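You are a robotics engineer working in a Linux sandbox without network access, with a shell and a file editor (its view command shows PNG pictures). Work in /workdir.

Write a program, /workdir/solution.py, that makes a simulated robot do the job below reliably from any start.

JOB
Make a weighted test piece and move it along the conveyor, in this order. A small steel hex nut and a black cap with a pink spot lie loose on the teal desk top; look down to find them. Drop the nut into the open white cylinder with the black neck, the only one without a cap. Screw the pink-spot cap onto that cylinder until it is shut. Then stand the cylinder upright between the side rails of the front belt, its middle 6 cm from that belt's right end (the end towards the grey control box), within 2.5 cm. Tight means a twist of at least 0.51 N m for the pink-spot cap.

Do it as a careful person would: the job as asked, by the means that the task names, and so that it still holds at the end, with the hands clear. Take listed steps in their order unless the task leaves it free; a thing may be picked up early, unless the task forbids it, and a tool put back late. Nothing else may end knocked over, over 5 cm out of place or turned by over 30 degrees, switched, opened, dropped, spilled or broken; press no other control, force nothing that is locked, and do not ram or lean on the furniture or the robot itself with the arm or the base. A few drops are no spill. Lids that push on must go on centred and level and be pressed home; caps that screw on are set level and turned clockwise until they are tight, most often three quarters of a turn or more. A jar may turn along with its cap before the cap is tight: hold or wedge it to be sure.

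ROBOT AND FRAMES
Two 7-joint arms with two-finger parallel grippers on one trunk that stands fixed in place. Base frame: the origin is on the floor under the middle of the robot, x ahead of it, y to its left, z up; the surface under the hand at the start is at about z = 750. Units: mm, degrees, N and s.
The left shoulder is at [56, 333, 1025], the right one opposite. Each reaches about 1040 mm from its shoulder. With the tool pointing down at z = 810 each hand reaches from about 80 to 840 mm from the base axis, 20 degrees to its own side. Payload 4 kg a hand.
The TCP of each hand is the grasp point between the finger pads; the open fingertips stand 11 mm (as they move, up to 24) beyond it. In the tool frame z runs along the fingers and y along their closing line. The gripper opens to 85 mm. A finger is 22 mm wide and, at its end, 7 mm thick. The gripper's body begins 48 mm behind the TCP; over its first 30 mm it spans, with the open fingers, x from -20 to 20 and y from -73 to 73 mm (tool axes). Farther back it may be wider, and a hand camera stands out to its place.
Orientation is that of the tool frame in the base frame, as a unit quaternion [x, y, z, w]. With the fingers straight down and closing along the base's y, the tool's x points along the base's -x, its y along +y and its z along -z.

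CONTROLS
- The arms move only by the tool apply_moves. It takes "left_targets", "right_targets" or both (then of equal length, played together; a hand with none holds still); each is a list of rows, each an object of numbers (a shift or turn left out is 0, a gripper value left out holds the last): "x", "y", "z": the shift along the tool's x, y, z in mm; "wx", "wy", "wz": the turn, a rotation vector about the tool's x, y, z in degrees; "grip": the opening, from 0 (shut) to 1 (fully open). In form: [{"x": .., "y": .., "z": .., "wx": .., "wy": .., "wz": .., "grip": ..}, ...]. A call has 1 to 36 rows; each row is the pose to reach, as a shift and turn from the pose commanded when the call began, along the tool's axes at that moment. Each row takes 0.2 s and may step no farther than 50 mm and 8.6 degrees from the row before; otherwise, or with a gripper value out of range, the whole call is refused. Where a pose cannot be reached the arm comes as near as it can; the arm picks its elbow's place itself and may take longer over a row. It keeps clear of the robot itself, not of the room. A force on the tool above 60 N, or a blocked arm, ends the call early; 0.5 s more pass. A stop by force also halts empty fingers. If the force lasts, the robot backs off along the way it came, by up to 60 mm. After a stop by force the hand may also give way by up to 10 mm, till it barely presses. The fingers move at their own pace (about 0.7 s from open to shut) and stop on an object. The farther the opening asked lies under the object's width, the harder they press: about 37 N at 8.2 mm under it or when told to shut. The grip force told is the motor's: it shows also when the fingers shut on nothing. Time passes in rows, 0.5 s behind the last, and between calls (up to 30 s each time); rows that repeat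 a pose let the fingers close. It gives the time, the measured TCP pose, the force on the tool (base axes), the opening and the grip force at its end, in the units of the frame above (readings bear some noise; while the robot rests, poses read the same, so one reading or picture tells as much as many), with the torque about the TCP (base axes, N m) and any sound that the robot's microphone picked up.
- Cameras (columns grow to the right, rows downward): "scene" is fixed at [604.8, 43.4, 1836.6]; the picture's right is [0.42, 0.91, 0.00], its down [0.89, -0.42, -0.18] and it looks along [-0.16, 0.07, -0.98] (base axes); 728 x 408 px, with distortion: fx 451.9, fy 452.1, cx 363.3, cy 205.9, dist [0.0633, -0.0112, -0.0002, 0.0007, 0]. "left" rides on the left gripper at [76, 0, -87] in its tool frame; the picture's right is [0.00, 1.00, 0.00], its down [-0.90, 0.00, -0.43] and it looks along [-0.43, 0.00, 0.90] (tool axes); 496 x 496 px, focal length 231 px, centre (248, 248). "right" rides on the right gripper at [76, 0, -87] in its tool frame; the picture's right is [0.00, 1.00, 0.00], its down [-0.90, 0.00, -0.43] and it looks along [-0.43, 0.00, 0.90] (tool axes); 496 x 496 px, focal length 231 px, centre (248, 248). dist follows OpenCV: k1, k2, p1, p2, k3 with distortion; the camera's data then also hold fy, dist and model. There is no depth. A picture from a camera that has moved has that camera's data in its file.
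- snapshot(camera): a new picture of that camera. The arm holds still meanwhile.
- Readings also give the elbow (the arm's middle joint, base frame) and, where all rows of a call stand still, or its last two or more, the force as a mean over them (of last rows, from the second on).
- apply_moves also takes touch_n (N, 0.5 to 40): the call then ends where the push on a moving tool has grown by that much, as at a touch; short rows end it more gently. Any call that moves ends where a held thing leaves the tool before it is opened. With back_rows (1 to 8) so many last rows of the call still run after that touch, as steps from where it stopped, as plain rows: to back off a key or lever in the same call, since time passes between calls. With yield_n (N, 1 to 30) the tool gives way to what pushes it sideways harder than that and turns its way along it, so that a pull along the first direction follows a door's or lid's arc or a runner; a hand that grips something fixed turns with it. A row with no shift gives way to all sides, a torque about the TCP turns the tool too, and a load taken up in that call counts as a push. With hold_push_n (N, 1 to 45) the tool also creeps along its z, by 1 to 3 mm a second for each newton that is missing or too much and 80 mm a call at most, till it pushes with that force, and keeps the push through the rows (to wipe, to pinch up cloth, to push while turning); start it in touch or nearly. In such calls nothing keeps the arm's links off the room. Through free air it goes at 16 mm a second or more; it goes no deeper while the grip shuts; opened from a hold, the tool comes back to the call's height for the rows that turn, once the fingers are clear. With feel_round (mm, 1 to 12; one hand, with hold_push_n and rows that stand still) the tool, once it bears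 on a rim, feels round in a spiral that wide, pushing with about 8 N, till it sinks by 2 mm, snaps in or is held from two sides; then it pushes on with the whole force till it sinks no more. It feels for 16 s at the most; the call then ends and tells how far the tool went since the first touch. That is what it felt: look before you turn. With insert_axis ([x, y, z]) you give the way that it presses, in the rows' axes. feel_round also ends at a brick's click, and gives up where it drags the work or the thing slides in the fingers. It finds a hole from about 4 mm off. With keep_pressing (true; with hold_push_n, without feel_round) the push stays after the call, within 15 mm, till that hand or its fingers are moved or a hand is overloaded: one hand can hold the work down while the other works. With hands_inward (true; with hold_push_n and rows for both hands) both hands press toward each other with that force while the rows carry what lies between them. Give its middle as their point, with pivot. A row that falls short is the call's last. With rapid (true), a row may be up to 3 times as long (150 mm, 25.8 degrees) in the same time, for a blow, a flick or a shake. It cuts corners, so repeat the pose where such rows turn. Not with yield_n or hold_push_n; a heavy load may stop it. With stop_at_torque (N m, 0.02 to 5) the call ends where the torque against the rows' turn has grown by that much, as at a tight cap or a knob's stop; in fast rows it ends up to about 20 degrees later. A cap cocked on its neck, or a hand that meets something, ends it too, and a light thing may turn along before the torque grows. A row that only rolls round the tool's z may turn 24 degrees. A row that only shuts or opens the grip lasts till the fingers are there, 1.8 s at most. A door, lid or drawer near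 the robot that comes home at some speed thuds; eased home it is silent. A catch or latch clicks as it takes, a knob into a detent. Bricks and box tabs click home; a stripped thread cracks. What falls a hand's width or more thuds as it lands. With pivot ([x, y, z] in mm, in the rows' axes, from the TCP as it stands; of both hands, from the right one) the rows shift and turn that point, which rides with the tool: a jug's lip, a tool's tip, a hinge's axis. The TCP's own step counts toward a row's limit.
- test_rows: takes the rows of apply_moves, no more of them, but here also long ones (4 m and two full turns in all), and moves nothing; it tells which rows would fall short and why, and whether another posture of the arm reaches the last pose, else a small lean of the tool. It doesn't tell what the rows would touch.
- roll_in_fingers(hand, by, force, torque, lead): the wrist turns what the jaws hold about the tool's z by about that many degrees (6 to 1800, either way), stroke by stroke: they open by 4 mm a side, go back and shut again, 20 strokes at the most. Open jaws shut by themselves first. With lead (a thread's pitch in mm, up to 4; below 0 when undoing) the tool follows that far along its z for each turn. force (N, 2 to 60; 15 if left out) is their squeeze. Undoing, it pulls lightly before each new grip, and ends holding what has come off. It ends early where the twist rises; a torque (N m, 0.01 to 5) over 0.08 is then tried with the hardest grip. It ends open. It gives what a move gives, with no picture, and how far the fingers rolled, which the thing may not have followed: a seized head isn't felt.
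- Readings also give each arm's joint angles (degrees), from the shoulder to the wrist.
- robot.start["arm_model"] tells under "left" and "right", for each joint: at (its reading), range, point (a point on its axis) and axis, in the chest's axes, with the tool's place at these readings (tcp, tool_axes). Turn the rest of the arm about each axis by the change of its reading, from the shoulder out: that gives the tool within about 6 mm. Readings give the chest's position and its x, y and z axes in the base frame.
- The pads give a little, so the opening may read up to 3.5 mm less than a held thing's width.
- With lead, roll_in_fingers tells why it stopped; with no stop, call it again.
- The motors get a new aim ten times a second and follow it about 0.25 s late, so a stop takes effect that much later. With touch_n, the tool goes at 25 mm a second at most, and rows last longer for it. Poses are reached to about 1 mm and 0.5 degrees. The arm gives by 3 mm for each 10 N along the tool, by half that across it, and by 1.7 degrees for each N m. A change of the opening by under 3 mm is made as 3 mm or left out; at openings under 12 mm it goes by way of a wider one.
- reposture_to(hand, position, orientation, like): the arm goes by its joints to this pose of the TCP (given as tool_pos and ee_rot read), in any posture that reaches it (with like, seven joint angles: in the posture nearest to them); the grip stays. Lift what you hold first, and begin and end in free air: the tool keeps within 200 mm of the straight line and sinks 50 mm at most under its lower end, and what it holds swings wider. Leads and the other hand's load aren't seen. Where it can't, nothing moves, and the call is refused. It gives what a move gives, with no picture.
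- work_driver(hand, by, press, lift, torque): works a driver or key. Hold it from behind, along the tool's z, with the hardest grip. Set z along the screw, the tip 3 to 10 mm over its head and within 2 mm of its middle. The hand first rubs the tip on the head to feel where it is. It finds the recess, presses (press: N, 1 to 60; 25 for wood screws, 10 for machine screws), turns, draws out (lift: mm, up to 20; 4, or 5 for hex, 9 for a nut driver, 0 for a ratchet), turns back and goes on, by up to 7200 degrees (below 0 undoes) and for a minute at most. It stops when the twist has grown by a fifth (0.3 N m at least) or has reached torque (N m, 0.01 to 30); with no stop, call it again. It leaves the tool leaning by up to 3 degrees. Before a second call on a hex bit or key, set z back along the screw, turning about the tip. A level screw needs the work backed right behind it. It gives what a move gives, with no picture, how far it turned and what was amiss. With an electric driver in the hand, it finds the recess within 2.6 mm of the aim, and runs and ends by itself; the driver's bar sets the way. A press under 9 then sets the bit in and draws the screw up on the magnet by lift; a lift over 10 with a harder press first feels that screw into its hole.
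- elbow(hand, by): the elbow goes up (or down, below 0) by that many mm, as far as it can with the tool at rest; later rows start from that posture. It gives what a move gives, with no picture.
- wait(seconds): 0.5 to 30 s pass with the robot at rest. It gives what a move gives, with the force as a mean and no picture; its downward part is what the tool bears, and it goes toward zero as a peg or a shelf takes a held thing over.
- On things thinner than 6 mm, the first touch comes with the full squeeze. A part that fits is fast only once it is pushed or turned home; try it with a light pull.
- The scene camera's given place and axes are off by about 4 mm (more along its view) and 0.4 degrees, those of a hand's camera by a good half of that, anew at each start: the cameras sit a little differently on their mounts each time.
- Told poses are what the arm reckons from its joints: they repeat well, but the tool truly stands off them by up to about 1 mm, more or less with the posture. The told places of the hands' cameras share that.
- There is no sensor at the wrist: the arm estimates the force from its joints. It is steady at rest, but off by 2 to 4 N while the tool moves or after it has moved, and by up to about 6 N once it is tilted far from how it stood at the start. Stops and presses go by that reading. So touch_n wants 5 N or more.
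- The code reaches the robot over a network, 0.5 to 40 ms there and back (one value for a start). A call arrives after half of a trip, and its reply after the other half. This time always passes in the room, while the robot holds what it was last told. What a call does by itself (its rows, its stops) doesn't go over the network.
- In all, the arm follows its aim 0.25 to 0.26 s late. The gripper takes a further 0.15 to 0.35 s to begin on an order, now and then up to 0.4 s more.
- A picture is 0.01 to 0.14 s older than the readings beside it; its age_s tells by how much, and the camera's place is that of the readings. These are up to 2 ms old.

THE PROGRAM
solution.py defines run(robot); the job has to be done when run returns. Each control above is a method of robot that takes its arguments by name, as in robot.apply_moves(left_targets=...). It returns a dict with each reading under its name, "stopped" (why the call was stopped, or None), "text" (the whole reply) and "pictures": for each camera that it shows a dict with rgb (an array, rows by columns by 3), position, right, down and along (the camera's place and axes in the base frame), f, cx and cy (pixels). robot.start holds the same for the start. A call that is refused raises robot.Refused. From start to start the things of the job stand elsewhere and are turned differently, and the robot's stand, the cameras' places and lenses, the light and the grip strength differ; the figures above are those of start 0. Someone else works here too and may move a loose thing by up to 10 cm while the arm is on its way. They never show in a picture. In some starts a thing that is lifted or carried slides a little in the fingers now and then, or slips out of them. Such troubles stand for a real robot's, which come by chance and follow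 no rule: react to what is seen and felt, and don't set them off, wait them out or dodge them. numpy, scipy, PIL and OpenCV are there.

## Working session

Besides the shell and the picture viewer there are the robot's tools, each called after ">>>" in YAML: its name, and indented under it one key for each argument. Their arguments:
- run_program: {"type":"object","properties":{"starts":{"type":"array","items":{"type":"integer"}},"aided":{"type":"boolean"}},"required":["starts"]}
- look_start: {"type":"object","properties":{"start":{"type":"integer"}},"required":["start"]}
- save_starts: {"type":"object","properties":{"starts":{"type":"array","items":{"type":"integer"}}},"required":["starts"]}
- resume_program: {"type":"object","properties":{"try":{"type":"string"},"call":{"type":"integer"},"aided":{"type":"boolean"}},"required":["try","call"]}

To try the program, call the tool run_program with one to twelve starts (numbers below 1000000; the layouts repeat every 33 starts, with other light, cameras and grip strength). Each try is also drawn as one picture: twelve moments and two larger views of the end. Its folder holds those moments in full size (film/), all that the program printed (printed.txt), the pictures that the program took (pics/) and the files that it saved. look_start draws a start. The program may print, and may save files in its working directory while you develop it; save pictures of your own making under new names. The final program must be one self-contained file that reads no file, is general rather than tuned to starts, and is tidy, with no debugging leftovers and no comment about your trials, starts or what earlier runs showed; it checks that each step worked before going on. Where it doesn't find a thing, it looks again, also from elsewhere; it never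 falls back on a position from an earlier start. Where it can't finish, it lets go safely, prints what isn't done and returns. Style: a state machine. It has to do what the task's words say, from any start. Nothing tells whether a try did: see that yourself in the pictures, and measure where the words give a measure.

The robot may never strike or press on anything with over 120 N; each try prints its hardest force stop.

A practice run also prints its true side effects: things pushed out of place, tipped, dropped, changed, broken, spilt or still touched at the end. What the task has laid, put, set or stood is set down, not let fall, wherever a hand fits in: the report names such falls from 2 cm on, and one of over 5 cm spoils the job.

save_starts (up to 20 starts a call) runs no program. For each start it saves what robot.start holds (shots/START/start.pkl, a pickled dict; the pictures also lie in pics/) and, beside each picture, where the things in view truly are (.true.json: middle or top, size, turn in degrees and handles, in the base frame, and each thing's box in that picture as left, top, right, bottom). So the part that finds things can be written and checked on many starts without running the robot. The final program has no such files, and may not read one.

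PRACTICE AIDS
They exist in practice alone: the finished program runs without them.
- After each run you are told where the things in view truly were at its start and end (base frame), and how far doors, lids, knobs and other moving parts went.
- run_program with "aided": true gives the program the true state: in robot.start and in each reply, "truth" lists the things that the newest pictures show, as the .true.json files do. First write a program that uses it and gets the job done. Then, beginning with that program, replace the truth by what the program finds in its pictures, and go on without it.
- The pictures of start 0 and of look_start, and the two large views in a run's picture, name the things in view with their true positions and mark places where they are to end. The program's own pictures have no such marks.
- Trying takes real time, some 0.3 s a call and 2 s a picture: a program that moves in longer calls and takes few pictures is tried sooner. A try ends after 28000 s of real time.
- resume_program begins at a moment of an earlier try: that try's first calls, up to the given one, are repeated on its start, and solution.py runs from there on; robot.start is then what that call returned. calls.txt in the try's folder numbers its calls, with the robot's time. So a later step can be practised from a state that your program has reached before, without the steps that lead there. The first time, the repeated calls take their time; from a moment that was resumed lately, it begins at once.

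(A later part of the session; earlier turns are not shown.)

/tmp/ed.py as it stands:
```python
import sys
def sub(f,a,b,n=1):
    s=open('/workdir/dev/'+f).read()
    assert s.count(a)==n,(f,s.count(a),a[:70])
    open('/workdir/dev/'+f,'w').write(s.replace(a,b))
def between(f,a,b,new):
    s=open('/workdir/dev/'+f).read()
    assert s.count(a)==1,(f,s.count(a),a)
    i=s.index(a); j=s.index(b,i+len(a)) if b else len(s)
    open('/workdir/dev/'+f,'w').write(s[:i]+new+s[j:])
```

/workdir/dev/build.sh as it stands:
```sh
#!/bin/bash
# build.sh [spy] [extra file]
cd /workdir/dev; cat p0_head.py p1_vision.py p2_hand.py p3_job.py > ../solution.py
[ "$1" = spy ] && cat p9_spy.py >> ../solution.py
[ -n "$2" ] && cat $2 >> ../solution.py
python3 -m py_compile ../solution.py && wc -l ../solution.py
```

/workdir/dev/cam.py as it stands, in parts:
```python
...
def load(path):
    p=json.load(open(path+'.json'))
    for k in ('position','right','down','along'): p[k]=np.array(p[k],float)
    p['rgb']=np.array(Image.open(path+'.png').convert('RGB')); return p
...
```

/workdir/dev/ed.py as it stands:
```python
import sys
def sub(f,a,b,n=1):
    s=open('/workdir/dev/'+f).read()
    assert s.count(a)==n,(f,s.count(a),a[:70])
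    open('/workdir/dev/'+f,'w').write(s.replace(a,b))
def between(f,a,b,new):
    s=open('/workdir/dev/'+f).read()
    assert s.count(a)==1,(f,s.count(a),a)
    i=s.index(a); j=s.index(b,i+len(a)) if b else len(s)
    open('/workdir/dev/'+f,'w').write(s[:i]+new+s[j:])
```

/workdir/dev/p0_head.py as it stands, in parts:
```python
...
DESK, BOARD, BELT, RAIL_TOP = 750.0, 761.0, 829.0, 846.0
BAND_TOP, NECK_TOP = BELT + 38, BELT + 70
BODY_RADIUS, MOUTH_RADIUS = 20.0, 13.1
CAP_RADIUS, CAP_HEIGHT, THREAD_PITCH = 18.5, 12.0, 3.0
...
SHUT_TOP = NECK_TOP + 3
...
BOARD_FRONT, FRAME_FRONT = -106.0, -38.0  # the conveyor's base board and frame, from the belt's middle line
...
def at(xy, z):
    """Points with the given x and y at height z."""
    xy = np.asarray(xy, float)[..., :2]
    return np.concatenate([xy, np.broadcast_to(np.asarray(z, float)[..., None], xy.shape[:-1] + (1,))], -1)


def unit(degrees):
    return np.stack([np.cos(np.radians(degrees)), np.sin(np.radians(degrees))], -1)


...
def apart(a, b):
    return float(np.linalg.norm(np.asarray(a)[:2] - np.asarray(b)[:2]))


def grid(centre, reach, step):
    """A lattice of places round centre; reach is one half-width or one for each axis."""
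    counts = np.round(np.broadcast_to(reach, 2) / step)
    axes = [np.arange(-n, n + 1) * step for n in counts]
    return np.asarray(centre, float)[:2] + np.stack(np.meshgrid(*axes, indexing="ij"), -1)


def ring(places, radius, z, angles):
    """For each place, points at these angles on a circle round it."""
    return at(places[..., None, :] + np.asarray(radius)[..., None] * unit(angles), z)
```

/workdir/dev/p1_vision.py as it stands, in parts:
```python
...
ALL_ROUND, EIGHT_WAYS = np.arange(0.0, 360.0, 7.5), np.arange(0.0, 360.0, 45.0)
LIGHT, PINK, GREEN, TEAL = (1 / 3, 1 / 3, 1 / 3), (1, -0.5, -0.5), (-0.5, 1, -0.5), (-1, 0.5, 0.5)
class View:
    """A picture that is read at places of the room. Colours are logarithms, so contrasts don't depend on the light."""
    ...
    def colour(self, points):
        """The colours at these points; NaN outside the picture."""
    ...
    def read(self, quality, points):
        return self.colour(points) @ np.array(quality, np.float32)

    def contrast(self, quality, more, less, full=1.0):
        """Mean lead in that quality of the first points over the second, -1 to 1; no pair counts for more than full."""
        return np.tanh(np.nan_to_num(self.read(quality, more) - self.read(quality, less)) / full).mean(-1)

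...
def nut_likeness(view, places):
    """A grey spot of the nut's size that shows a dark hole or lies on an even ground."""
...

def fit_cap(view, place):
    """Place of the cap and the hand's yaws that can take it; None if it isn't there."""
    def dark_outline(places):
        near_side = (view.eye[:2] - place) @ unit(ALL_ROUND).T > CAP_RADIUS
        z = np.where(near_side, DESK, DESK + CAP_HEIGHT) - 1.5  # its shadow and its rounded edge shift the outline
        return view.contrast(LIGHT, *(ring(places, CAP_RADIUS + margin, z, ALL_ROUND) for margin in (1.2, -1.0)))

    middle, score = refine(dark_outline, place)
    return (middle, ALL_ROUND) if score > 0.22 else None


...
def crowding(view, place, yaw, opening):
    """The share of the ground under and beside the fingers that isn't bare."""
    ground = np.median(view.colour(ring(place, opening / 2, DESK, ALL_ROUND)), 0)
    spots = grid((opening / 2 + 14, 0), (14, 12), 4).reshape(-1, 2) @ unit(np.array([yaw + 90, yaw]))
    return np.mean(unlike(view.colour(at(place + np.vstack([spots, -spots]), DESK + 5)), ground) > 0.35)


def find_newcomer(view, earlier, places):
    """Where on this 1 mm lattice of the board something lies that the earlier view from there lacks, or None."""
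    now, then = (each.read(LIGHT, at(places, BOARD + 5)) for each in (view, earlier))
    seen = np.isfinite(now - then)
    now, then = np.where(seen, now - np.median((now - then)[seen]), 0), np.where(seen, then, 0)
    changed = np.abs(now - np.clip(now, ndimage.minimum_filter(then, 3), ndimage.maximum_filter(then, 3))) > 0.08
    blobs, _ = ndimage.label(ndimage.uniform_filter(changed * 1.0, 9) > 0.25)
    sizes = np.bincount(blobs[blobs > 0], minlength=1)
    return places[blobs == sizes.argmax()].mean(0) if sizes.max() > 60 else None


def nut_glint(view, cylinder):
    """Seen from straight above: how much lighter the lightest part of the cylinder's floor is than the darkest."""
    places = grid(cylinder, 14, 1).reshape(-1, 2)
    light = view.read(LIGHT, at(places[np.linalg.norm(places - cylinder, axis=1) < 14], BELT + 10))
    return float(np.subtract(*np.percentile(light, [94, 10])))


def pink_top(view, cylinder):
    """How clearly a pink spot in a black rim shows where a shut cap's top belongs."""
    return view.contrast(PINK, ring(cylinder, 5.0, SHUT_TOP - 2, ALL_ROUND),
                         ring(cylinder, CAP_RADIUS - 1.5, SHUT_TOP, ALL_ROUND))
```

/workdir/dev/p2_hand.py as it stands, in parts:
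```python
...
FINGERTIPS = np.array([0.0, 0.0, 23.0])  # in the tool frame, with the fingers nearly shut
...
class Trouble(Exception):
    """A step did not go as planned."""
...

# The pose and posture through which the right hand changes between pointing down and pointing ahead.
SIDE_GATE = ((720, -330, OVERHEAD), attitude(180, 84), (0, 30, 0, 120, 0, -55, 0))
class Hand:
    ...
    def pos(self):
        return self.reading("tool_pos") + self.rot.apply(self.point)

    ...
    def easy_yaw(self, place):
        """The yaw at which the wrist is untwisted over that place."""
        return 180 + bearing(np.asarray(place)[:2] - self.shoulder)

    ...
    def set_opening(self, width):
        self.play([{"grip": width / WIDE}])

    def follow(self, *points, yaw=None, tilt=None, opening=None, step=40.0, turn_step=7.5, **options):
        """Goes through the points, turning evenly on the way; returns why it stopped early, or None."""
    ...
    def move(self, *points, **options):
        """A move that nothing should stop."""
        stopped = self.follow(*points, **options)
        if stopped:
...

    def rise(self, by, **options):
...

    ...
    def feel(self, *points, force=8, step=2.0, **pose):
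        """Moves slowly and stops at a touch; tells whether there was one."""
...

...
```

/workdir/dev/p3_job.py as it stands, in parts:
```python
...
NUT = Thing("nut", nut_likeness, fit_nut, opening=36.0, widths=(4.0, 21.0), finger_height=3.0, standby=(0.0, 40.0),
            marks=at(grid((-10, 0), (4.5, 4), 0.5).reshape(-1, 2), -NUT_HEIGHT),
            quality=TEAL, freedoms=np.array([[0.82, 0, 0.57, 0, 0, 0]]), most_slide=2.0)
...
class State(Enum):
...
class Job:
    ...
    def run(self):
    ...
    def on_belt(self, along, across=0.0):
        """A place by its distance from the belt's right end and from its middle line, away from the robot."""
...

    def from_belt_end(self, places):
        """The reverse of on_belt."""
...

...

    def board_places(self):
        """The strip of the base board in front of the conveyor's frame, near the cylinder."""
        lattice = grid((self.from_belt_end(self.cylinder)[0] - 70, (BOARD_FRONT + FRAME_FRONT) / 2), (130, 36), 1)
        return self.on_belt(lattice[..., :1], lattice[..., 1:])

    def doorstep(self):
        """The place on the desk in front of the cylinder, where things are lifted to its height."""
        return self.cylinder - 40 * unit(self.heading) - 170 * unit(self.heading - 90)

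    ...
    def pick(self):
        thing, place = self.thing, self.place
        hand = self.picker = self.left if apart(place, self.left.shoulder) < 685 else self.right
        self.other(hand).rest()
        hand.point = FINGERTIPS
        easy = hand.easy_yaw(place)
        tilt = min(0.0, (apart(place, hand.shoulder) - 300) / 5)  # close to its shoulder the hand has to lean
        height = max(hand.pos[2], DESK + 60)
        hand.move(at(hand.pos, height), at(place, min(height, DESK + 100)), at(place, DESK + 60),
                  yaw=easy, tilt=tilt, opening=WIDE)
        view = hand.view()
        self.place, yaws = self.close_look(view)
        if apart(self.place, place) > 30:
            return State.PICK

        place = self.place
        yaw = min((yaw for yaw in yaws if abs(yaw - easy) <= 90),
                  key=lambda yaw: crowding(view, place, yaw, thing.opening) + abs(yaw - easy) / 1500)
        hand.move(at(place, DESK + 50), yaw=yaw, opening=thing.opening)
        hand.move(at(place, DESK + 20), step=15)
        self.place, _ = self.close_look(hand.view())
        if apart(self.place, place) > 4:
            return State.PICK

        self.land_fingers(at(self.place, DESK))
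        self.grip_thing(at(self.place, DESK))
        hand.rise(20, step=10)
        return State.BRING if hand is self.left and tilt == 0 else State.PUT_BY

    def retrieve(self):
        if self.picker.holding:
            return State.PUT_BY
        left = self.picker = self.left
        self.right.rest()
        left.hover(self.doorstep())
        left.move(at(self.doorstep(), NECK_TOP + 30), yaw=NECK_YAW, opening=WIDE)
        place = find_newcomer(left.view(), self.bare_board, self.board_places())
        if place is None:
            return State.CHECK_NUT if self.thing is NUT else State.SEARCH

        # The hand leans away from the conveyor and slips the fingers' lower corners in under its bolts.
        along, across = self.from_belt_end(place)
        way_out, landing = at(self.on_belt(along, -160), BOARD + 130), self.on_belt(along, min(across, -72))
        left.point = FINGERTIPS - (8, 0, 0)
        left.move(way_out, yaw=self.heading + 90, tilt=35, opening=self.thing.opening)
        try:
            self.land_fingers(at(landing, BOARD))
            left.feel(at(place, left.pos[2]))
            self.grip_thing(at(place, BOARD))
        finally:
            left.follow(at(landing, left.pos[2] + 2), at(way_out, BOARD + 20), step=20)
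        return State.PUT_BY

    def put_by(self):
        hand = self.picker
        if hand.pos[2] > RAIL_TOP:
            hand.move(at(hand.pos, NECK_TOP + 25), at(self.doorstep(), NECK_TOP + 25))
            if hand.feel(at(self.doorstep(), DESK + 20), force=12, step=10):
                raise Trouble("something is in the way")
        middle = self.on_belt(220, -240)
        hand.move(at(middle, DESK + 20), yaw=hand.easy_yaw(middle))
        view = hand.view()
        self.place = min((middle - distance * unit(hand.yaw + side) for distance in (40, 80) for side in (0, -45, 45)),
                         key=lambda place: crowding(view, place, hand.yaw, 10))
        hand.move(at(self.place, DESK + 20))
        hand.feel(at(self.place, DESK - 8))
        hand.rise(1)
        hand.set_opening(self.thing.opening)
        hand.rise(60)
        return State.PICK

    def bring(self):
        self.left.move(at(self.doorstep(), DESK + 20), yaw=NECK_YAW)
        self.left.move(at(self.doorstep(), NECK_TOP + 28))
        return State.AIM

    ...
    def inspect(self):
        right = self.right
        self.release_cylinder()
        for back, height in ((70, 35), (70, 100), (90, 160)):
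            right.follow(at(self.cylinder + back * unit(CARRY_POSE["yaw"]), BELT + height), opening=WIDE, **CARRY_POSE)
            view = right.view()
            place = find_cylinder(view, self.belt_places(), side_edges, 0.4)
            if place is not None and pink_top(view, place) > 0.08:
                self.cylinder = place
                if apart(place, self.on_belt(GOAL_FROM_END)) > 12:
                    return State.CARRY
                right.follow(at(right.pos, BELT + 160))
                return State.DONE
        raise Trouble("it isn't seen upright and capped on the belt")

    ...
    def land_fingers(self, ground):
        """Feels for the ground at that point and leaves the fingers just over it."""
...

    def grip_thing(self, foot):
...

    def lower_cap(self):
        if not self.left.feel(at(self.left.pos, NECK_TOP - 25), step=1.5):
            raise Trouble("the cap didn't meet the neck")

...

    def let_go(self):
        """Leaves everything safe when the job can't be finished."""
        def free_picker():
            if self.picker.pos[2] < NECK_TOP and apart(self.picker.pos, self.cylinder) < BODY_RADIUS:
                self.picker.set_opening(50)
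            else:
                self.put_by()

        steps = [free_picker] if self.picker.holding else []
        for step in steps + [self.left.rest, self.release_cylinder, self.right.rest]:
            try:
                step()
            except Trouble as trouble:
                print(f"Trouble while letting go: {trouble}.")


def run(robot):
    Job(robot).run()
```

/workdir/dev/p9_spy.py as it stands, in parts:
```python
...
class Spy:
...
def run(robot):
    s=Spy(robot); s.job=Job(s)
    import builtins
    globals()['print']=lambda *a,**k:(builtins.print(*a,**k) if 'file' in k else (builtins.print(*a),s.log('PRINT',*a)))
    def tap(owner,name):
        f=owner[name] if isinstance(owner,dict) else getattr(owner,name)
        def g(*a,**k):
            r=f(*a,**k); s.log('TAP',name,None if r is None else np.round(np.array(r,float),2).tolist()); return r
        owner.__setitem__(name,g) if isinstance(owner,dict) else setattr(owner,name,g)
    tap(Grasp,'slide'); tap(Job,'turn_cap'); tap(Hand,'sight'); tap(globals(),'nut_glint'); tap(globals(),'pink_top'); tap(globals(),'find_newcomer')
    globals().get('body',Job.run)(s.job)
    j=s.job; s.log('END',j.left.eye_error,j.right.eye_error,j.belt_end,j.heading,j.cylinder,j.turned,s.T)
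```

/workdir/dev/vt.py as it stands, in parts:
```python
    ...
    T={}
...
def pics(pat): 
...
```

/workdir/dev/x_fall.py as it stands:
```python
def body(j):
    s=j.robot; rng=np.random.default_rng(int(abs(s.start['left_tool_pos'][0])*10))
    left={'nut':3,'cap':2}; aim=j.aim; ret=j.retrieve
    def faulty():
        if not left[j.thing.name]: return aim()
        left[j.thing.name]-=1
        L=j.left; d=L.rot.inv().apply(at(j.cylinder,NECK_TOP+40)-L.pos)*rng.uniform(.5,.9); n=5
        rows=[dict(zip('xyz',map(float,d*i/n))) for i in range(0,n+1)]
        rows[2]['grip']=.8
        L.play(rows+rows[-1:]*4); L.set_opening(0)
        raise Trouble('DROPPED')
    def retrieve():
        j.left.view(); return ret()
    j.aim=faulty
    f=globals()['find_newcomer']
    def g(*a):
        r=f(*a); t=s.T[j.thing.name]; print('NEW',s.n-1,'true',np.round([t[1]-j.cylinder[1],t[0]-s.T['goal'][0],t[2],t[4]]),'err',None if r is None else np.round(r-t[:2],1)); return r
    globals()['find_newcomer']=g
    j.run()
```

View /tmp/m.png

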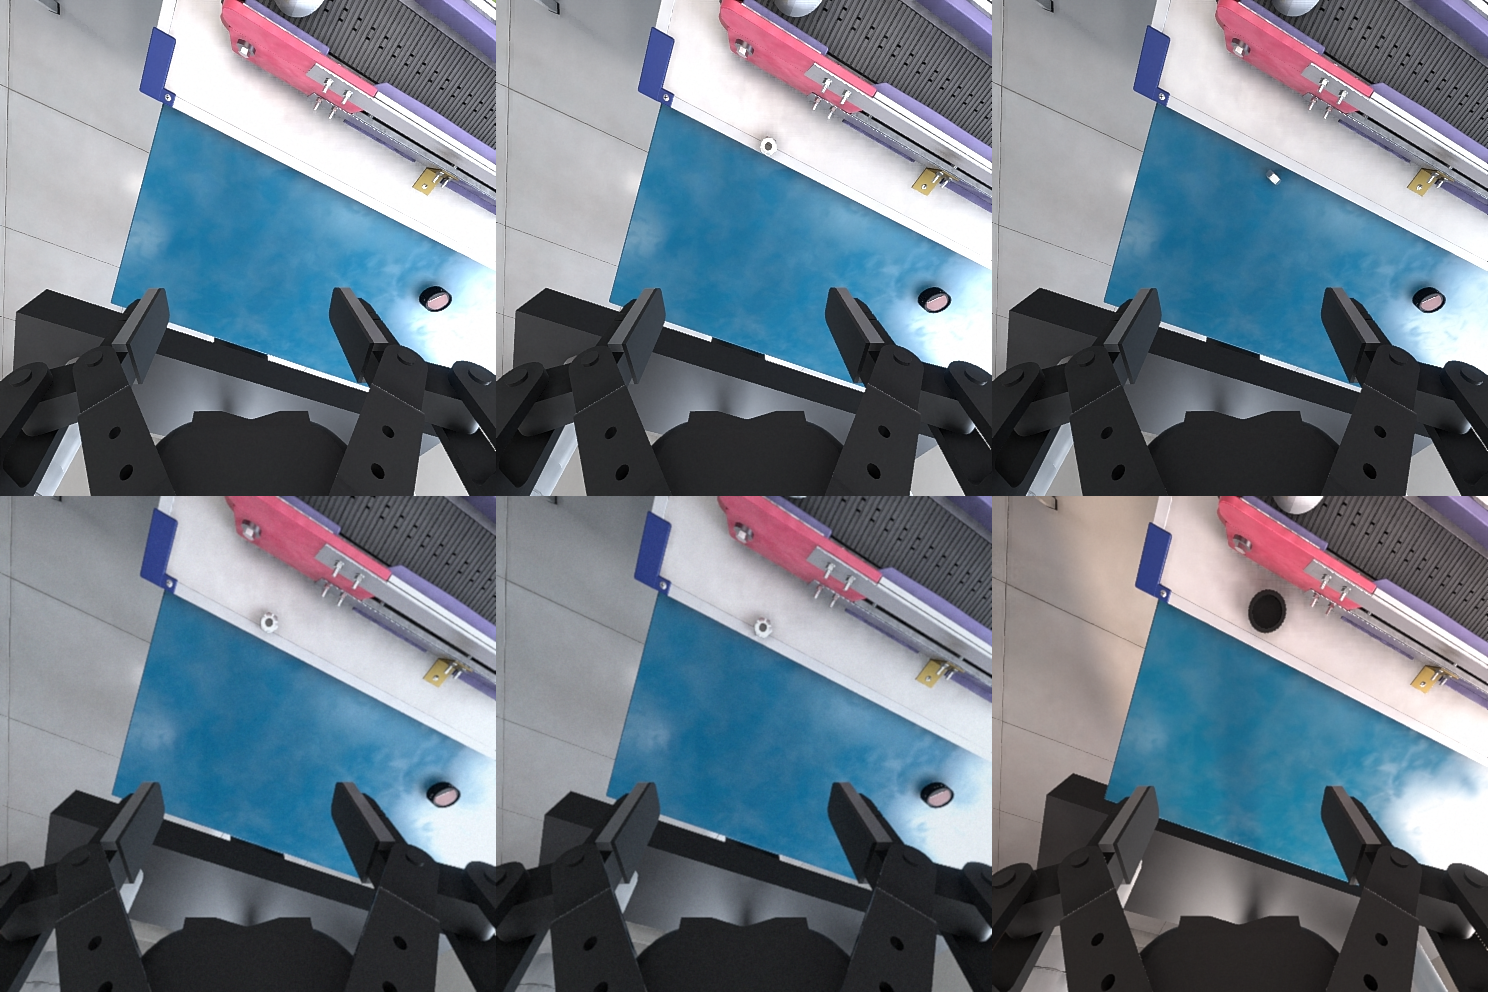

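```bash
cd /workdir && cat > /tmp/e.py <<'EOF'
exec(open('/workdir/dev/ed.py').read())
V='p1_vision.py'; J='p3_job.py'
between(V,'def find_newcomer','def nut_glint','''def find_newcomer(view, earlier, ground):
    """Where on this 1 mm lattice of ground points something lies that the earlier view from there lacks, or None."""
    now, then = (each.colour(ground + (0, 0, 5)) for each in (view, earlier))
    now -= np.nanmedian(now - then, (0, 1))
    least, most = (bound(then, (3, 3, 1)) for bound in (ndimage.minimum_filter, ndimage.maximum_filter))
    change = np.nan_to_num(np.abs(now - np.clip(now, least, most))).mean(-1)
    change = ndimage.gaussian_filter(np.minimum(change, 0.6), 4)
    if change.max() < 0.035:
        return None
    blobs, _ = ndimage.label(change > 0.6 * change.max())
    return ground[blobs == blobs.flat[change.argmax()]].mean(0)[:2]


''')
between(J,'    def board_places','    def doorstep','''    def board_strip(self):
        """The ground in front of the conveyor's frame near the cylinder: the base board and the desk along its edge."""
        along, across = grid((self.from_belt_end(self.cylinder)[0] - 70, FRAME_FRONT - 48), (130, 50), 1).T
        return at(self.on_belt(along[..., None], across[..., None]), np.where(across > BOARD_FRONT, BOARD, DESK))

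''')
between(J,'        place = find_newcomer(','    def put_by','''        place = find_newcomer(left.view(), self.bare_board, self.board_strip())
        if place is None:
            return State.CHECK_NUT if self.thing is NUT else State.SEARCH

        # The fingers land short of the frame or the board's edge and slide in. Beside the frame the hand leans back.
        along, across = self.from_belt_end(place)
        ground, tilt, limit = (BOARD, 35, FRAME_FRONT - 34) if across > BOARD_FRONT else (DESK, 0, BOARD_FRONT - 18)
        landing = self.on_belt(along, min(across, limit))
        left.point = lowest_grip_point(tilt)
        left.move(at(landing, BOARD + 20), yaw=self.heading + 90, tilt=tilt, opening=self.thing.opening + 6, step=20)
        try:
            self.land_fingers(at(landing, ground))
            left.feel(at(place, left.pos[2]))
            self.grip_thing(at(place, ground))
        finally:
            left.follow(at(landing, left.pos[2] + 2), at(landing, BOARD + 20), step=10)
            left.follow(at(self.doorstep(), BOARD + 20), tilt=0, step=20)
        return State.PUT_BY

''')
sub(J,'''        hand.point = FINGERTIPS
        easy = hand.easy_yaw(place)
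        tilt = min(0.0, (apart(place, hand.shoulder) - 300) / 5)  # close to its shoulder the hand has to lean
''','''        easy = hand.easy_yaw(place)
        tilt = min(0.0, (apart(place, hand.shoulder) - 300) / 5)  # close to its shoulder the hand has to lean
        hand.point = lowest_grip_point(tilt)
''')
sub('p2_hand.py','''# The pose and posture through''','''def lowest_grip_point(tilt):
    """Where leaning fingers take a flat thing: towards their lower corner."""
    return FINGERTIPS - (np.clip(tilt / 4, -8, 8), 0, 0)


# The pose and posture through''')
between(J,'    def put_by','    def bring','''    def put_by(self):
        hand = self.picker
        if hand.pos[2] > BOARD + 30:
            hand.move(at(hand.pos, NECK_TOP + 25), at(self.doorstep(), NECK_TOP + 25))
            if hand.feel(at(self.doorstep(), DESK + 20), force=12, step=10):
                hand.rise(30)
                raise Trouble("something is in the way")
        middle = self.on_belt(220, -240)
        hand.move(at(middle, DESK + 20), yaw=hand.easy_yaw(middle))
        view = hand.view()
        self.place = min((middle - distance * unit(hand.yaw + side) for distance in (40, 80) for side in (0, -45, 45)),
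                         key=lambda place: crowding(view, place, hand.yaw, 10))
        hand.move(at(self.place, DESK + 20))
        self.set_down()
        return State.PICK

''')
sub(J,'''    def lower_cap(self):''','''    def set_down(self):
        """Lowers the held thing on to whatever is under it and lets go."""
        hand = self.picker
        hand.feel(at(hand.pos, DESK - 8))
        hand.rise(1)
        hand.set_opening(self.thing.opening)
        hand.rise(60)

    def lower_cap(self):''')
between(J,'    def let_go(self):','\n\ndef run(robot)','''    def let_go(self):
        """Leaves everything safe when the job can't be finished."""
        def put_back():
            on_neck = self.picker.pos[2] < NECK_TOP + 2 and apart(self.picker.pos, self.cylinder) < BODY_RADIUS
            if not on_neck:
                self.put_by()

        for step in (put_back, self.set_down, self.left.rest, self.release_cylinder, self.right.rest):
            try:
                if self.picker.holding or step not in (put_back, self.set_down):
                    step()
            except Trouble as trouble:
                print(f"Trouble while letting go: {trouble}.")
''')
between(V,'def pink_top',None,'')
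sub(V,'''def fit_cap(view''','''def shows_pink_spot(view, place, z):
    """Whether the cap's top, a pink spot in a black rim, shows there."""
    return view.contrast(PINK, ring(place, 5.0, z - 2, ALL_ROUND), ring(place, CAP_RADIUS - 1.5, z, ALL_ROUND)) > 0.08


def fit_cap(view''')
sub(V,'return (middle, ALL_ROUND) if score > 0.22 else None','return (middle, ALL_ROUND) if score > 0.22 and shows_pink_spot(view, middle, DESK + CAP_HEIGHT) else None')
sub(J,'pink_top(view, place) > 0.08','shows_pink_spot(view, place, SHUT_TOP)')
sub('p9_spy.py'," tap(globals(),'pink_top');","")
s=open('/workdir/dev/'+V).read().rstrip('\n')+'\n'; open('/workdir/dev/'+V,'w').write(s)
EOF
python3 /tmp/e.py; dev/build.sh; cat > dev/t_new.py <<'EOF'
exec(open('/workdir/dev/vt.py').read())
for d in sorted(glob.glob('/workdir/runs/'+sys.argv[1]+'*')):
    r=load(sorted(glob.glob(d+'/d*_find_cylinder_left.png'))[-1][:-4]); ref=View(r,np.array(r['shift']))
    for f,p in pics(d+'/d*_retrieve_left'):
        if p['opening']<80: continue
        v=View(p,np.array(p['shift'])); e=np.array(p['belt_end']); h=p['heading']; c=np.array(p['cylinder'])
        al,ac=grid(((c-e)@unit(h)-70,FRAME_FRONT-48),(130,50),1).T
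        g=at(e+al[...,None]*unit(h)+ac[...,None]*unit(h-90),np.where(ac>BOARD_FRONT,BOARD,DESK))
        m=[]; gf=ndimage.gaussian_filter
        def spy(*a): x=gf(*a); m.append(x.max()); return x
        ndimage.gaussian_filter=spy; q=find_newcomer(v,ref,g); ndimage.gaussian_filter=gf
        t=np.array(p['T'][p['thing']]); print(f[14:32],p['thing'],np.round([t[1]-c[1],t[0]-c[0],t[2]]),round(float(m[0]),3),None if q is None else q-t[:2])
EOF
python3 dev/t_new.py 028; python3 - <<'EOF'
exec(open('/workdir/dev/vt.py').read())
R=[]
for f,p in pics('/workdir/runs/0[12]*/d*_pick_*'):
    if p.get('thing')!='cap' or p['opening']<50 or 'cap' not in p['T']: continue
    v=View(p,np.array(p['shift'])); c=np.array(p['T']['cap'][:2])
    if apart(c,p['tcp'])>40: continue
    R.append((round(float(v.contrast(PINK, ring(c, 5.0, 760, ALL_ROUND), ring(c, 17., 762, ALL_ROUND))),2),f[14:]))
R.sort(); print(len(R),R[:10])
EOF
```

```text
1033 ../solution.py
028_start0/d15_ret nut [-23. -89. 766.] 0.263 [1.16 4.49]
028_start0/d21_ret nut [-25. -91. 766.] 0.264 [0.65 4.79]
028_start0/d27_ret nut [ -21. -139.  754.] 0.462 [4.86 0.8 ]
028_start0/d39_ret cap [ -70. -147.  756.] 0.523 [14.48  3.67]
028_start0/d44_ret cap [ -14. -199.  756.] 0.076 [  73.6  -181.71]
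028_start12/d19_re nut [   9. -364.  754.] 0.017 None
028_start4/d15_ret nut [ -20. -174.  754.] 0.024 None
028_start4/d21_ret nut [ -25. -196.  754.] 0.034 None
028_start4/d27_ret nut [ -31. -131.  754.] 0.51 [0.23 1.65]
028_start4/d47_ret cap [-22. -69. 767.] 0.6 [-0.6   2.84]
028_start4/d53_ret cap [-19. -62. 767.] 0.6 [1.7  4.33]
028_start7/d15_ret nut [-33. -97. 766.] 0.267 [1.9  1.77]
028_start7/d21_ret nut [ -60. -122.  758.] 0.419 [-0.41 -1.01]
028_start7/d40_ret nut [ -60. -122.  758.] 0.408 [-0.45 -1.36]
028_start7/d59_ret nut [ -60. -122.  758.] 0.414 [-0.85 -1.4 ]
028_start7/d78_ret nut [ -60. -122.  758.] 0.421 [-0.52 -1.25]
78 [(0.04, '028_start4/d50_pick_left'), (0.05, '028_start4/d51_pick_left'), (0.28, '018_start4/d15_pick_left'), (0.29, '018_start2/d19_pick_left'), (0.29, '018_start4/d14_pick_left'), (0.29, '020_start11/d23_pick_left'), (0.29, '020_start13/d21_pick_left'), (0.29, '020_start17/d17_pick_left'), (0.29, '028_start0/d42_pick_left'), (0.3, '015_start12/d17_pick_left')]
```

```bash
cd /workdir && grep -h "TAP pink_top" runs/02*/log.txt runs/019*/log.txt | awk '{print $3}' | sort -n | head -5 | tr '\n' ' '; cat > /tmp/e.py <<'EOF'
exec(open('/workdir/dev/ed.py').read())
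V='p1_vision.py'; J='p3_job.py'
sub(V,'change.max() < 0.035','change.max() < 0.09')
sub(J,'''        if place is None:
            return State.CHECK_NUT if''','''        if place is None or self.from_belt_end(place)[1] < BOARD_FRONT - 22:
            return State.CHECK_NUT if''')
sub('x_fall.py',"{'nut':3,'cap':2}","{'nut':4,'cap':0}")
sub('x_fall.py',"uniform(.5,.9)","uniform(.6,1.)")
EOF
python3 /tmp/e.py; dev/build.sh spy x_fall.py
```

```text
0.17000000178813934 0.18000000715255737 0.18000000715255737 0.1899999976158142 0.20000000298023224 1103 ../solution.py
```

>>> run_program:
  starts: [7,4,12,3]
  aided: true

```text
start 7: the program ran to its end; ended at 356 s after 236 calls; force stops 0; side effects: none; picture: runs/029_start7/film.png
truly, at the start (base frame, mm): nut middle [277.0, -257.0, 754.0], turned 54.0 degrees; pink-topped cylinder middle [650.0, 239.0, 864.0], turned -90.0 degrees; front belt right end top [648.0, -180.0, 829.0], turned -90.0 degrees; pink-spot cap middle [470.0, -120.0, 756.0], turned -90.0 degrees; front drive wheel middle [640.0, -216.0, 801.0], turned to 0.0 degrees (shut 0.0, open 360.0); front belt selector middle [546.0, -422.0, 802.0], turned to 0.0 degrees (shut -45.0, open 45.0); speed table note middle [569.0, -321.0, 751.0], its own corners [[516.0, -271.0, 750.0], [516.0, -371.0, 750.0], [621.0, -371.0, 750.0], [621.0, -271.0, 750.0]], 100% lying open; sensor lead middle [634.0, -228.0, 759.0]; power switch middle [609.0, -410.0, 796.0], turned to 11.0 degrees (shut -11.0, open 11.0); rear belt selector middle [546.0, -488.0, 802.0], turned to 0.0 degrees (shut -45.0, open 45.0)
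truly, at the end (base frame, mm): nut middle [651.0, -179.0, 837.0], turned -58.0 degrees; pink-topped cylinder middle [652.0, -178.0, 864.0], turned -113.0 degrees; front belt right end top [648.0, -180.0, 829.0], turned -90.0 degrees; pink-spot cap middle [652.0, -178.0, 896.0], turned 53.0 degrees; front drive wheel middle [640.0, -216.0, 801.0], turned to 0.0 degrees (shut 0.0, open 360.0); sensor lead middle [634.0, -228.0, 759.0]; control lead middle [729.0, -237.0, 788.0]; power switch middle [609.0, -410.0, 796.0], turned to 11.0 degrees (shut -11.0, open 11.0); speed table note middle [569.0, -321.0, 751.0], its own corners [[516.0, -271.0, 750.0], [516.0, -371.0, 750.0], [621.0, -371.0, 750.0], [621.0, -271.0, 750.0]], 100% lying open; pin note middle [661.0, -311.0, 750.0], its own corners [[637.0, -270.0, 750.0], [656.0, -358.0, 750.0], [686.0, -351.0, 750.0], [667.0, -263.0, 750.0]], 100% lying open; front belt selector middle [546.0, -422.0, 802.0], turned to 0.0 degrees (shut -45.0, open 45.0); rear belt selector middle [546.0, -488.0, 802.0], turned to 0.0 degrees (shut -45.0, open 45.0); wiring list middle [807.0, -306.0, 750.0], turned -87.0 degrees; rear drive wheel middle [893.0, -204.0, 801.0], turned to 0.0 degrees (shut 0.0, open 360.0); mains cord middle [724.0, -478.0, 757.0]; speed dial middle [546.0, -554.0, 802.0], turned to 90.0 degrees (shut 0.0, open 180.0)
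truly, parts that move: front drive wheel turns from 0 (shut) to 360 (open) degrees: 0 at the start, 0 to 0 on the way, 0 at the end; front belt selector turns from -45 (shut) to 45 (open) degrees: 0 at the start, 0 to 0 on the way, 0 at the end; power switch turns from -11 (shut) to 11 (open) degrees: 11 at the start, 11 to 11 on the way, 11 at the end; rear belt selector turns from -45 (shut) to 45 (open) degrees: 0 at the start, 0 to 0 on the way, 0 at the end; front idler wheel turns from 0 (shut) to 360 (open) degrees: 0 at the start, 0 to 0 on the way, 0 at the end; jog button slides from 0 (shut) to 3 (open) mm: -0 at the start, -0 to -0 on the way, -0 at the end; laptop lid turns from 0 (shut) to 135 (open) degrees: 100.9 at the start, 100.9 to 100.9 on the way, 100.9 at the end; speed dial turns from 0 (shut) to 180 (open) degrees: 90 at the start, 90 to 90 on the way, 90 at the end
Trouble while aiming at the neck: DROPPED.
NEW 15 true [-21. -83. 765.   0.] err [0.  1.3]
Trouble while aiming at the neck: DROPPED.
NEW 21 true [-120. -284.  754.    0.] err None
Trouble while looking into the cylinder: the nut isn't in it.
Trouble while aiming at the neck: DROPPED.
NEW 27 true [ -63. -176.  754.  180.] err None
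Trouble while looking into the cylinder: the nut isn't in it.
Trouble while aiming at the neck: DROPPED.
NEW 33 true [-18. -73. 765. 180.] err [1.6 1.4]
The test piece is made and stands at the belt's right end.

start 4: the program ran to its end; ended at 469 s after 286 calls; force stops 0; side effects: none; picture: runs/029_start4/film.png
truly, at the start (base frame, mm): nut middle [382.0, -247.0, 754.0], turned 92.0 degrees; pink-topped cylinder middle [600.0, 289.0, 864.0], turned -90.0 degrees; front belt right end top [598.0, -130.0, 829.0], turned -90.0 degrees; front drive wheel middle [590.0, -166.0, 801.0], turned to 0.0 degrees (shut 0.0, open 360.0); pink-spot cap middle [420.0, -70.0, 756.0], turned -90.0 degrees; sensor lead middle [584.0, -178.0, 759.0]; speed table note middle [519.0, -271.0, 751.0], its own corners [[466.0, -221.0, 750.0], [466.0, -321.0, 750.0], [571.0, -321.0, 750.0], [571.0, -221.0, 750.0]], 100% lying open; front belt selector middle [496.0, -372.0, 802.0], turned to 0.0 degrees (shut -45.0, open 45.0); front idler wheel middle [591.0, 309.0, 801.0], turned to 0.0 degrees (shut 0.0, open 360.0); control lead middle [679.0, -187.0, 788.0]; power switch middle [559.0, -360.0, 796.0], turned to 11.0 degrees (shut -11.0, open 11.0); pin note middle [611.0, -261.0, 750.0], its own corners [[587.0, -220.0, 750.0], [606.0, -308.0, 750.0], [636.0, -301.0, 750.0], [617.0, -213.0, 750.0]], 100% lying open; rear belt selector middle [496.0, -438.0, 802.0], turned to 0.0 degrees (shut -45.0, open 45.0)
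truly, at the end (base frame, mm): nut middle [385.0, 265.0, 758.0], turned -52.0 degrees; pink-topped cylinder middle [600.0, 289.0, 864.0], turned -90.0 degrees; front belt right end top [598.0, -130.0, 829.0], turned -90.0 degrees; blue-spot cap middle [511.0, -667.0, 821.0], turned -90.0 degrees; mode dial middle [496.0, -569.0, 802.0], turned to 0.0 degrees (shut 0.0, open 60.0); green-spot cap middle [511.0, -739.0, 821.0], turned -40.0 degrees; emergency stop button middle [558.0, -571.0, 819.0], slid to 0.0 (shut 0.0, open 6.0); speed dial middle [496.0, -504.0, 802.0], turned to 90.0 degrees (shut 0.0, open 180.0); yellow-spot cap middle [579.0, -667.0, 821.0], turned 10.0 degrees; blue-topped cylinder middle [511.0, -667.0, 789.0], turned -90.0 degrees; orange-spot cap middle [579.0, -739.0, 821.0], turned 60.0 degrees; green-topped cylinder middle [511.0, -739.0, 789.0], turned -40.0 degrees; reset button middle [559.0, -520.0, 794.0], slid to -0.0 (shut 0.0, open 3.0); rear belt selector middle [496.0, -438.0, 802.0], turned to 0.0 degrees (shut -45.0, open 45.0); yellow-topped cylinder middle [579.0, -667.0, 789.0], turned 10.0 degrees; jog button middle [559.0, -485.0, 794.0], slid to -0.0 (shut 0.0, open 3.0)
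truly, parts that move: front drive wheel turns from 0 (shut) to 360 (open) degrees: 0 at the start, 0 to 0 on the way, 0 at the end; front belt selector turns from -45 (shut) to 45 (open) degrees: 0 at the start, 0 to 0 on the way, 0 at the end; front idler wheel turns from 0 (shut) to 360 (open) degrees: 0 at the start, 0 to 0 on the way, 0 at the end; power switch turns from -11 (shut) to 11 (open) degrees: 11 at the start, 11 to 11 on the way, 11 at the end; rear belt selector turns from -45 (shut) to 45 (open) degrees: 0 at the start, 0 to 0 on the way, 0 at the end; jog button slides from 0 (shut) to 3 (open) mm: -0 at the start, -0 to -0 on the way, -0 at the end; rear drive wheel turns from 0 (shut) to 360 (open) degrees: 0 at the start, 0 to 0 on the way, 0 at the end; speed dial turns from 0 (shut) to 180 (open) degrees: 90 at the start, 90 to 90 on the way, 90 at the end
Trouble while aiming at the neck: DROPPED.
NEW 15 true [ -24. -213.  758.   90.] err None
Trouble while looking into the cylinder: the nut isn't in it.
Trouble while picking up: the nut isn't where it was seen.
Trouble while picking up: the nut isn't where it was seen.
Trouble while picking up: the nut isn't where it was seen.
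Trouble while searching the desk: the nut isn't in sight.
NEW 41 true [ -24. -213.  758.   90.] err None
Trouble while looking into the cylinder: the nut isn't in it.
Trouble while picking up: the nut isn't where it was seen.
Trouble while picking up: the nut isn't where it was seen.
Trouble while picking up: the nut isn't where it was seen.
Trouble while searching the desk: the nut isn't in sight.
NEW 69 true [ -24. -213.  758.   90.] err None
Trouble while looking into the cylinder: the nut isn't in it.
Trouble while picking up: the nut isn't where it was seen.
Trouble while picking up: the nut isn't where it was seen.
Trouble while picking up: the nut isn't where it was seen.
Trouble while searching the desk: the nut isn't in sight.
NEW 95 true [ -24. -213.  758.   90.] err None
Trouble while looking into the cylinder: the nut isn't in it.
Trouble while picking up: the nut isn't where it was seen.
Trouble while picking up: the nut isn't where it was seen.
Trouble while picking up: the nut isn't where it was seen.
Not done: drop the nut into the cylinder; screw the cap on; stand the cylinder at the belt's right end.

start 12: the program ran to its end; ended at 450 s after 314 calls; force stops 0; side effects: none; picture: runs/029_start12/film.png
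truly, at the start (base frame, mm): nut middle [428.0, -327.0, 754.0], turned 95.0 degrees; pink-topped cylinder middle [600.0, 289.0, 864.0], turned -90.0 degrees; front belt right end top [598.0, -130.0, 829.0], turned -90.0 degrees; front idler wheel middle [591.0, 309.0, 801.0], turned to 0.0 degrees (shut 0.0, open 360.0); pink-spot cap middle [420.0, -70.0, 756.0], turned -90.0 degrees; front drive wheel middle [590.0, -166.0, 801.0], turned to 0.0 degrees (shut 0.0, open 360.0)
truly, at the end (base frame, mm): nut middle [598.0, -129.0, 837.0], turned 61.0 degrees; pink-topped cylinder middle [598.0, -129.0, 864.0], turned -115.0 degrees; front belt right end top [598.0, -130.0, 829.0], turned -90.0 degrees; pink-spot cap middle [598.0, -129.0, 896.0], turned 51.0 degrees; front drive wheel middle [590.0, -166.0, 801.0], turned to 0.0 degrees (shut 0.0, open 360.0); sensor lead middle [584.0, -178.0, 759.0]; control lead middle [679.0, -187.0, 788.0]; speed table note middle [519.0, -271.0, 751.0], its own corners [[466.0, -221.0, 750.0], [466.0, -321.0, 750.0], [571.0, -321.0, 750.0], [571.0, -221.0, 750.0]], 100% lying open; power switch middle [559.0, -360.0, 796.0], turned to 11.0 degrees (shut -11.0, open 11.0); pin note middle [611.0, -261.0, 750.0], its own corners [[587.0, -220.0, 750.0], [606.0, -308.0, 750.0], [636.0, -301.0, 750.0], [617.0, -213.0, 750.0]], 100% lying open; front belt selector middle [496.0, -372.0, 802.0], turned to 0.0 degrees (shut -45.0, open 45.0); rear belt selector middle [496.0, -438.0, 802.0], turned to 0.0 degrees (shut -45.0, open 45.0); wiring list middle [757.0, -256.0, 750.0], turned -87.0 degrees; front idler wheel middle [591.0, 309.0, 801.0], turned to 0.0 degrees (shut 0.0, open 360.0); rear drive wheel middle [843.0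, -154.0, 801.0], turned to 0.0 degrees (shut 0.0, open 360.0); jog button middle [559.0, -485.0, 794.0], slid to -0.0 (shut 0.0, open 3.0)
truly, parts that move: front idler wheel turns from 0 (shut) to 360 (open) degrees: 0 at the start, 0 to 0 on the way, 0 at the end; front drive wheel turns from 0 (shut) to 360 (open) degrees: 0 at the start, 0 to 0 on the way, 0 at the end; power switch turns from -11 (shut) to 11 (open) degrees: 11 at the start, 11 to 11 on the way, 11 at the end; front belt selector turns from -45 (shut) to 45 (open) degrees: 0 at the start, 0 to 0 on the way, 0 at the end; rear belt selector turns from -45 (shut) to 45 (open) degrees: 0 at the start, 0 to 0 on the way, 0 at the end; jog button slides from 0 (shut) to 3 (open) mm: -0 at the start, -0 to -0 on the way, -0 at the end; rear drive wheel turns from 0 (shut) to 360 (open) degrees: 0 at the start, 0 to 0 on the way, 0 at the end; mode dial turns from 0 (shut) to 60 (open) degrees: 0 at the start, 0 to 0 on the way, 0 at the end
Trouble while picking up: the nut isn't where it was seen.
Trouble while aiming at the neck: DROPPED.
NEW 18 true [-17. -75. 765.   0.] err [1.5 4.4]
Trouble while bringing to the cylinder: stopped in row 10 (left hand): the held thing left the tool; the commanded pose is now the measured one.
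Trouble while bringing to the cylinder: stopped in row 3 (left hand): the held thing left the tool; the commanded pose is now the measured one.
Trouble while bringing to the cylinder: stopped in row 4 (left hand): the held thing left the tool; the commanded pose is now the measured one.
Trouble while aiming at the neck: DROPPED.
NEW 40 true [-15. -70. 765. 180.] err [1.5 4.7]
Trouble while aiming at the neck: DROPPED.
NEW 46 true [  60. -148.  758.   90.] err None
Trouble while looking into the cylinder: the nut isn't in it.
Trouble while aiming at the neck: DROPPED.
NEW 52 true [ -30. -196.  754.  180.] err None
Trouble while looking into the cylinder: the nut isn't in it.
The test piece is made and stands at the belt's right end.

start 3: the program ran to its end; ended at 572 s after 397 calls; force stops 0; side effects: none; picture: runs/029_start3/film.png
truly, at the start (base frame, mm): nut middle [436.0, -128.0, 754.0], turned -87.0 degrees; pink-topped cylinder middle [600.0, 289.0, 864.0], turned -90.0 degrees; front belt right end top [598.0, -130.0, 829.0], turned -90.0 degrees; pink-spot cap middle [420.0, -70.0, 756.0], turned -90.0 degrees; front idler wheel middle [591.0, 309.0, 801.0], turned to 0.0 degrees (shut 0.0, open 360.0); front drive wheel middle [590.0, -166.0, 801.0], turned to 0.0 degrees (shut 0.0, open 360.0)
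truly, at the end (base frame, mm): nut middle [344.0, 57.0, 758.0], turned 129.0 degrees; pink-topped cylinder middle [600.0, 289.0, 864.0], turned -90.0 degrees; front belt right end top [598.0, -130.0, 829.0], turned -90.0 degrees; blue-spot cap middle [511.0, -667.0, 821.0], turned -90.0 degrees; mode dial middle [496.0, -569.0, 802.0], turned to 0.0 degrees (shut 0.0, open 60.0); green-spot cap middle [511.0, -739.0, 821.0], turned -40.0 degrees; emergency stop button middle [558.0, -571.0, 819.0], slid to 0.0 (shut 0.0, open 6.0); speed dial middle [496.0, -504.0, 802.0], turned to 90.0 degrees (shut 0.0, open 180.0); yellow-spot cap middle [579.0, -667.0, 821.0], turned 10.0 degrees; blue-topped cylinder middle [511.0, -667.0, 789.0], turned -90.0 degrees; orange-spot cap middle [579.0, -739.0, 821.0], turned 60.0 degrees; green-topped cylinder middle [511.0, -739.0, 789.0], turned -40.0 degrees; reset button middle [559.0, -520.0, 794.0], slid to -0.0 (shut 0.0, open 3.0); rear belt selector middle [496.0, -438.0, 802.0], turned to 0.0 degrees (shut -45.0, open 45.0); yellow-topped cylinder middle [579.0, -667.0, 789.0], turned 10.0 degrees; jog button middle [559.0, -485.0, 794.0], slid to -0.0 (shut 0.0, open 3.0)
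truly, parts that move: front idler wheel turns from 0 (shut) to 360 (open) degrees: 0 at the start, 0 to 0 on the way, 0 at the end; front drive wheel turns from 0 (shut) to 360 (open) degrees: 0 at the start, 0 to 0 on the way, 0 at the end; power switch turns from -11 (shut) to 11 (open) degrees: 11 at the start, 11 to 11 on the way, 11 at the end; front belt selector turns from -45 (shut) to 45 (open) degrees: 0 at the start, 0 to 0 on the way, 0 at the end; rear belt selector turns from -45 (shut) to 45 (open) degrees: 0 at the start, 0 to 0 on the way, 0 at the end; jog button slides from 0 (shut) to 3 (open) mm: -0 at the start, -0 to -0 on the way, -0 at the end; rear drive wheel turns from 0 (shut) to 360 (open) degrees: 0 at the start, 0 to 0 on the way, 0 at the end; speed dial turns from 0 (shut) to 180 (open) degrees: 90 at the start, 90 to 90 on the way, 90 at the end
Trouble while aiming at the neck: DROPPED.
NEW 15 true [-18. -59. 765.   0.] err [7.2 4.3]
Trouble while aiming at the neck: DROPPED.
NEW 21 true [-15. -68. 765.   0.] err [5.9 4. ]
Trouble while bringing to the cylinder: stopped in row 6 (left hand): the held thing left the tool; the commanded pose is now the measured one.
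Trouble while bringing to the cylinder: stopped in row 7 (left hand): the held thing left the tool; the commanded pose is now the measured one.
Trouble while bringing to the cylinder: stopped in row 8 (left hand): the held thing left the tool; the commanded pose is now the measured one.
Trouble while aiming at the neck: DROPPED.
NEW 39 true [-21. -89. 766.   6.] err [6.9 3.1]
Trouble while putting down within the left hand's reach: stopped in row 5 (left hand): the held thing left the tool; the commanded pose is now the measured one.
Trouble while aiming at the neck: DROPPED.
NEW 46 true [  60. -317.  758.   90.] err None
Trouble while looking into the cylinder: the nut isn't in it.
Trouble while putting down within the left hand's reach: stopped in row 9 (left hand): the held thing left the tool; the commanded pose is now the measured one.
Trouble while searching the desk: stopped in row 2 (left hand): the held thing left the tool; the commanded pose is now the measured one.
NEW 52 true [-232. -254.  758.   90.] err None
Trouble while looking into the cylinder: the nut isn't in it.
Trouble while picking up: the nut isn't where it was seen.
Trouble while picking up: the nut isn't where it was seen.
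Trouble while searching the desk: the nut isn't in sight.
NEW 70 true [-232. -254.  758.   90.] err None
Trouble while looking into the cylinder: the nut isn't in it.
Trouble while picking up: the nut isn't where it was seen.
Trouble while picking up: the nut isn't where it was seen.
Trouble while picking up: the nut isn't where it was seen.
Trouble while searching the desk: the nut isn't in sight.
NEW 96 true [-232. -254.  758.   90.] err None
Trouble while looking into the cylinder: the nut isn't in it.
Trouble while picking up: the nut isn't where it was seen.
Trouble while picking up: the nut isn't where it was seen.
Trouble while picking up: the nut isn't where it was seen.
Trouble while searching the desk: the nut isn't in sight.
Not done: drop the nut into the cylinder; screw the cap on; stand the cylinder at the belt's right end.
```

```bash
cd /workdir && cat > dev/t_edge.py <<'EOF'
exec(open('/workdir/dev/vt.py').read())
crops=[]; seen=set()
for pat in sys.argv[1:]:
  for f,p in pics(f'/workdir/runs/{pat}*/d*'):
    if p.get('thing')!='nut' or 'nut' not in p['T']: continue
    t=np.array(p['T']['nut'])
    if abs(t[4]-90)>20 or t[2]>760 or 'retrieve' in f or 'check' in f: continue
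    v=View(p,np.array(p.get('shift',0.)))
    if not np.isfinite(v.colour(at(t[None,:2],758))).all(): continue
    close='pick' in f and apart(t,p['tcp'])<40
    if 'pick' in f and (not close or p['opening']<30): continue
    key=(f[14:26],tuple(np.round(t[:2]/5)),tuple(np.round(v.eye/25)))
    if key in seen: continue
    seen.add(key)
    g=grid(t[:2],12,2); s=nut_likeness(v,g); b=g.reshape(-1,2)[s.argmax()]
    print(len(crops),f[14:42],'dist',round(np.linalg.norm(v.eye-t[:3])),round(float(s.max()),2),b-t[:2])
    c=np.exp(v.colour(at(grid(t[:2],24,.4),758)))-25; crops.append(np.nan_to_num(c).clip(0,255).astype('uint8'))
while len(crops)%10: crops.append(crops[0]*0)
Image.fromarray(np.vstack([np.hstack(crops[i:i+10]) for i in range(0,len(crops),10)])).save('/tmp/m.png')
EOF
python3 dev/t_edge.py 024 028 029
```

```text
0 024_start29/d10_look_from_le dist 410 0.41 [-2.  0.]
1 024_start29/d11_scene_view_s dist 1084 0.0 [-12.   0.]
2 024_start29/d13_pick_left dist 176 0.42 [-2.  0.]
3 024_start29/d14_pick_left dist 143 0.34 [2. 2.]
4 024_start29/d16_look_from_le dist 402 0.35 [0. 2.]
5 024_start29/d17_scene_view_s dist 1093 0.0 [-12. -10.]
6 024_start29/d19_pick_left dist 176 0.46 [0. 0.]
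7 024_start29/d20_pick_left dist 143 0.36 [ 0. -2.]
8 028_start7/d23_search_left dist 399 0.04 [-4. -4.]
9 028_start7/d24_search_scene dist 1051 0.23 [6. 2.]
10 028_start7/d25_pick_left dist 180 0.08 [-2. -2.]
11 028_start7/d26_search_left dist 406 0.31 [-2.  0.]
12 028_start7/d28_search_left dist 512 0.35 [0. 4.]
13 028_start7/d37_search_left dist 413 0.03 [-2. -4.]
14 028_start7/d38_search_right dist 480 0.38 [-2.  4.]
15 028_start7/d54_search_left dist 511 0.36 [0. 2.]
16 029_start12/d48_search_left dist 415 0.37 [-2.  0.]
17 029_start12/d49_pick_left dist 175 0.33 [0. 0.]
18 029_start12/d50_pick_left dist 140 0.35 [ 0. -4.]
19 029_start3/d100_pick_left dist 144 0.27 [4. 0.]
20 029_start3/d101_search_left dist 407 0.39 [ 0. -2.]
21 029_start3/d102_search_scene dist 1051 0.5 [-4.  0.]
22 029_start3/d103_search_left dist 434 0.45 [0. 0.]
23 029_start3/d104_search_right dist 569 0.51 [0. 6.]
24 029_start3/d105_search_left dist 465 0.41 [ 0. -4.]
25 029_start3/d107_search_left dist 559 0.22 [ 8. -4.]
26 029_start3/d110_search_right dist 570 0.47 [0. 6.]
27 029_start3/d112_search_right dist 461 0.42 [-4.  2.]
28 029_start3/d113_search_right dist 626 0.42 [ 0. 12.]
29 029_start3/d115_search_right dist 630 0.51 [-2.  6.]
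30 029_start3/d48_search_left dist 471 0.38 [ 2. -2.]
31 029_start3/d49_pick_left dist 172 0.53 [ 4. -2.]
32 029_start3/d50_pick_left dist 140 0.54 [ 4. -2.]
33 029_start3/d54_search_left dist 465 0.46 [ 2. -4.]
34 029_start3/d55_pick_left dist 178 0.3 [2. 0.]
35 029_start3/d68_search_right dist 461 0.39 [-4.  2.]
36 029_start4/d100_search_left dist 401 0.35 [-4. -2.]
37 029_start4/d102_search_left dist 434 0.25 [ 0. -2.]
38 029_start4/d103_search_scene dist 1072 0.2 [10.  2.]
39 029_start4/d104_search_left dist 545 0.0 [-12.  -2.]
40 029_start4/d106_search_left dist 400 0.34 [0. 0.]
41 029_start4/d17_search_left dist 412 0.42 [-2.  0.]
42 029_start4/d18_pick_left dist 174 0.42 [ 0. -2.]
43 029_start4/d19_pick_left dist 138 0.28 [0. 0.]
44 029_start4/d26_search_left dist 436 0.26 [-2. -2.]
```

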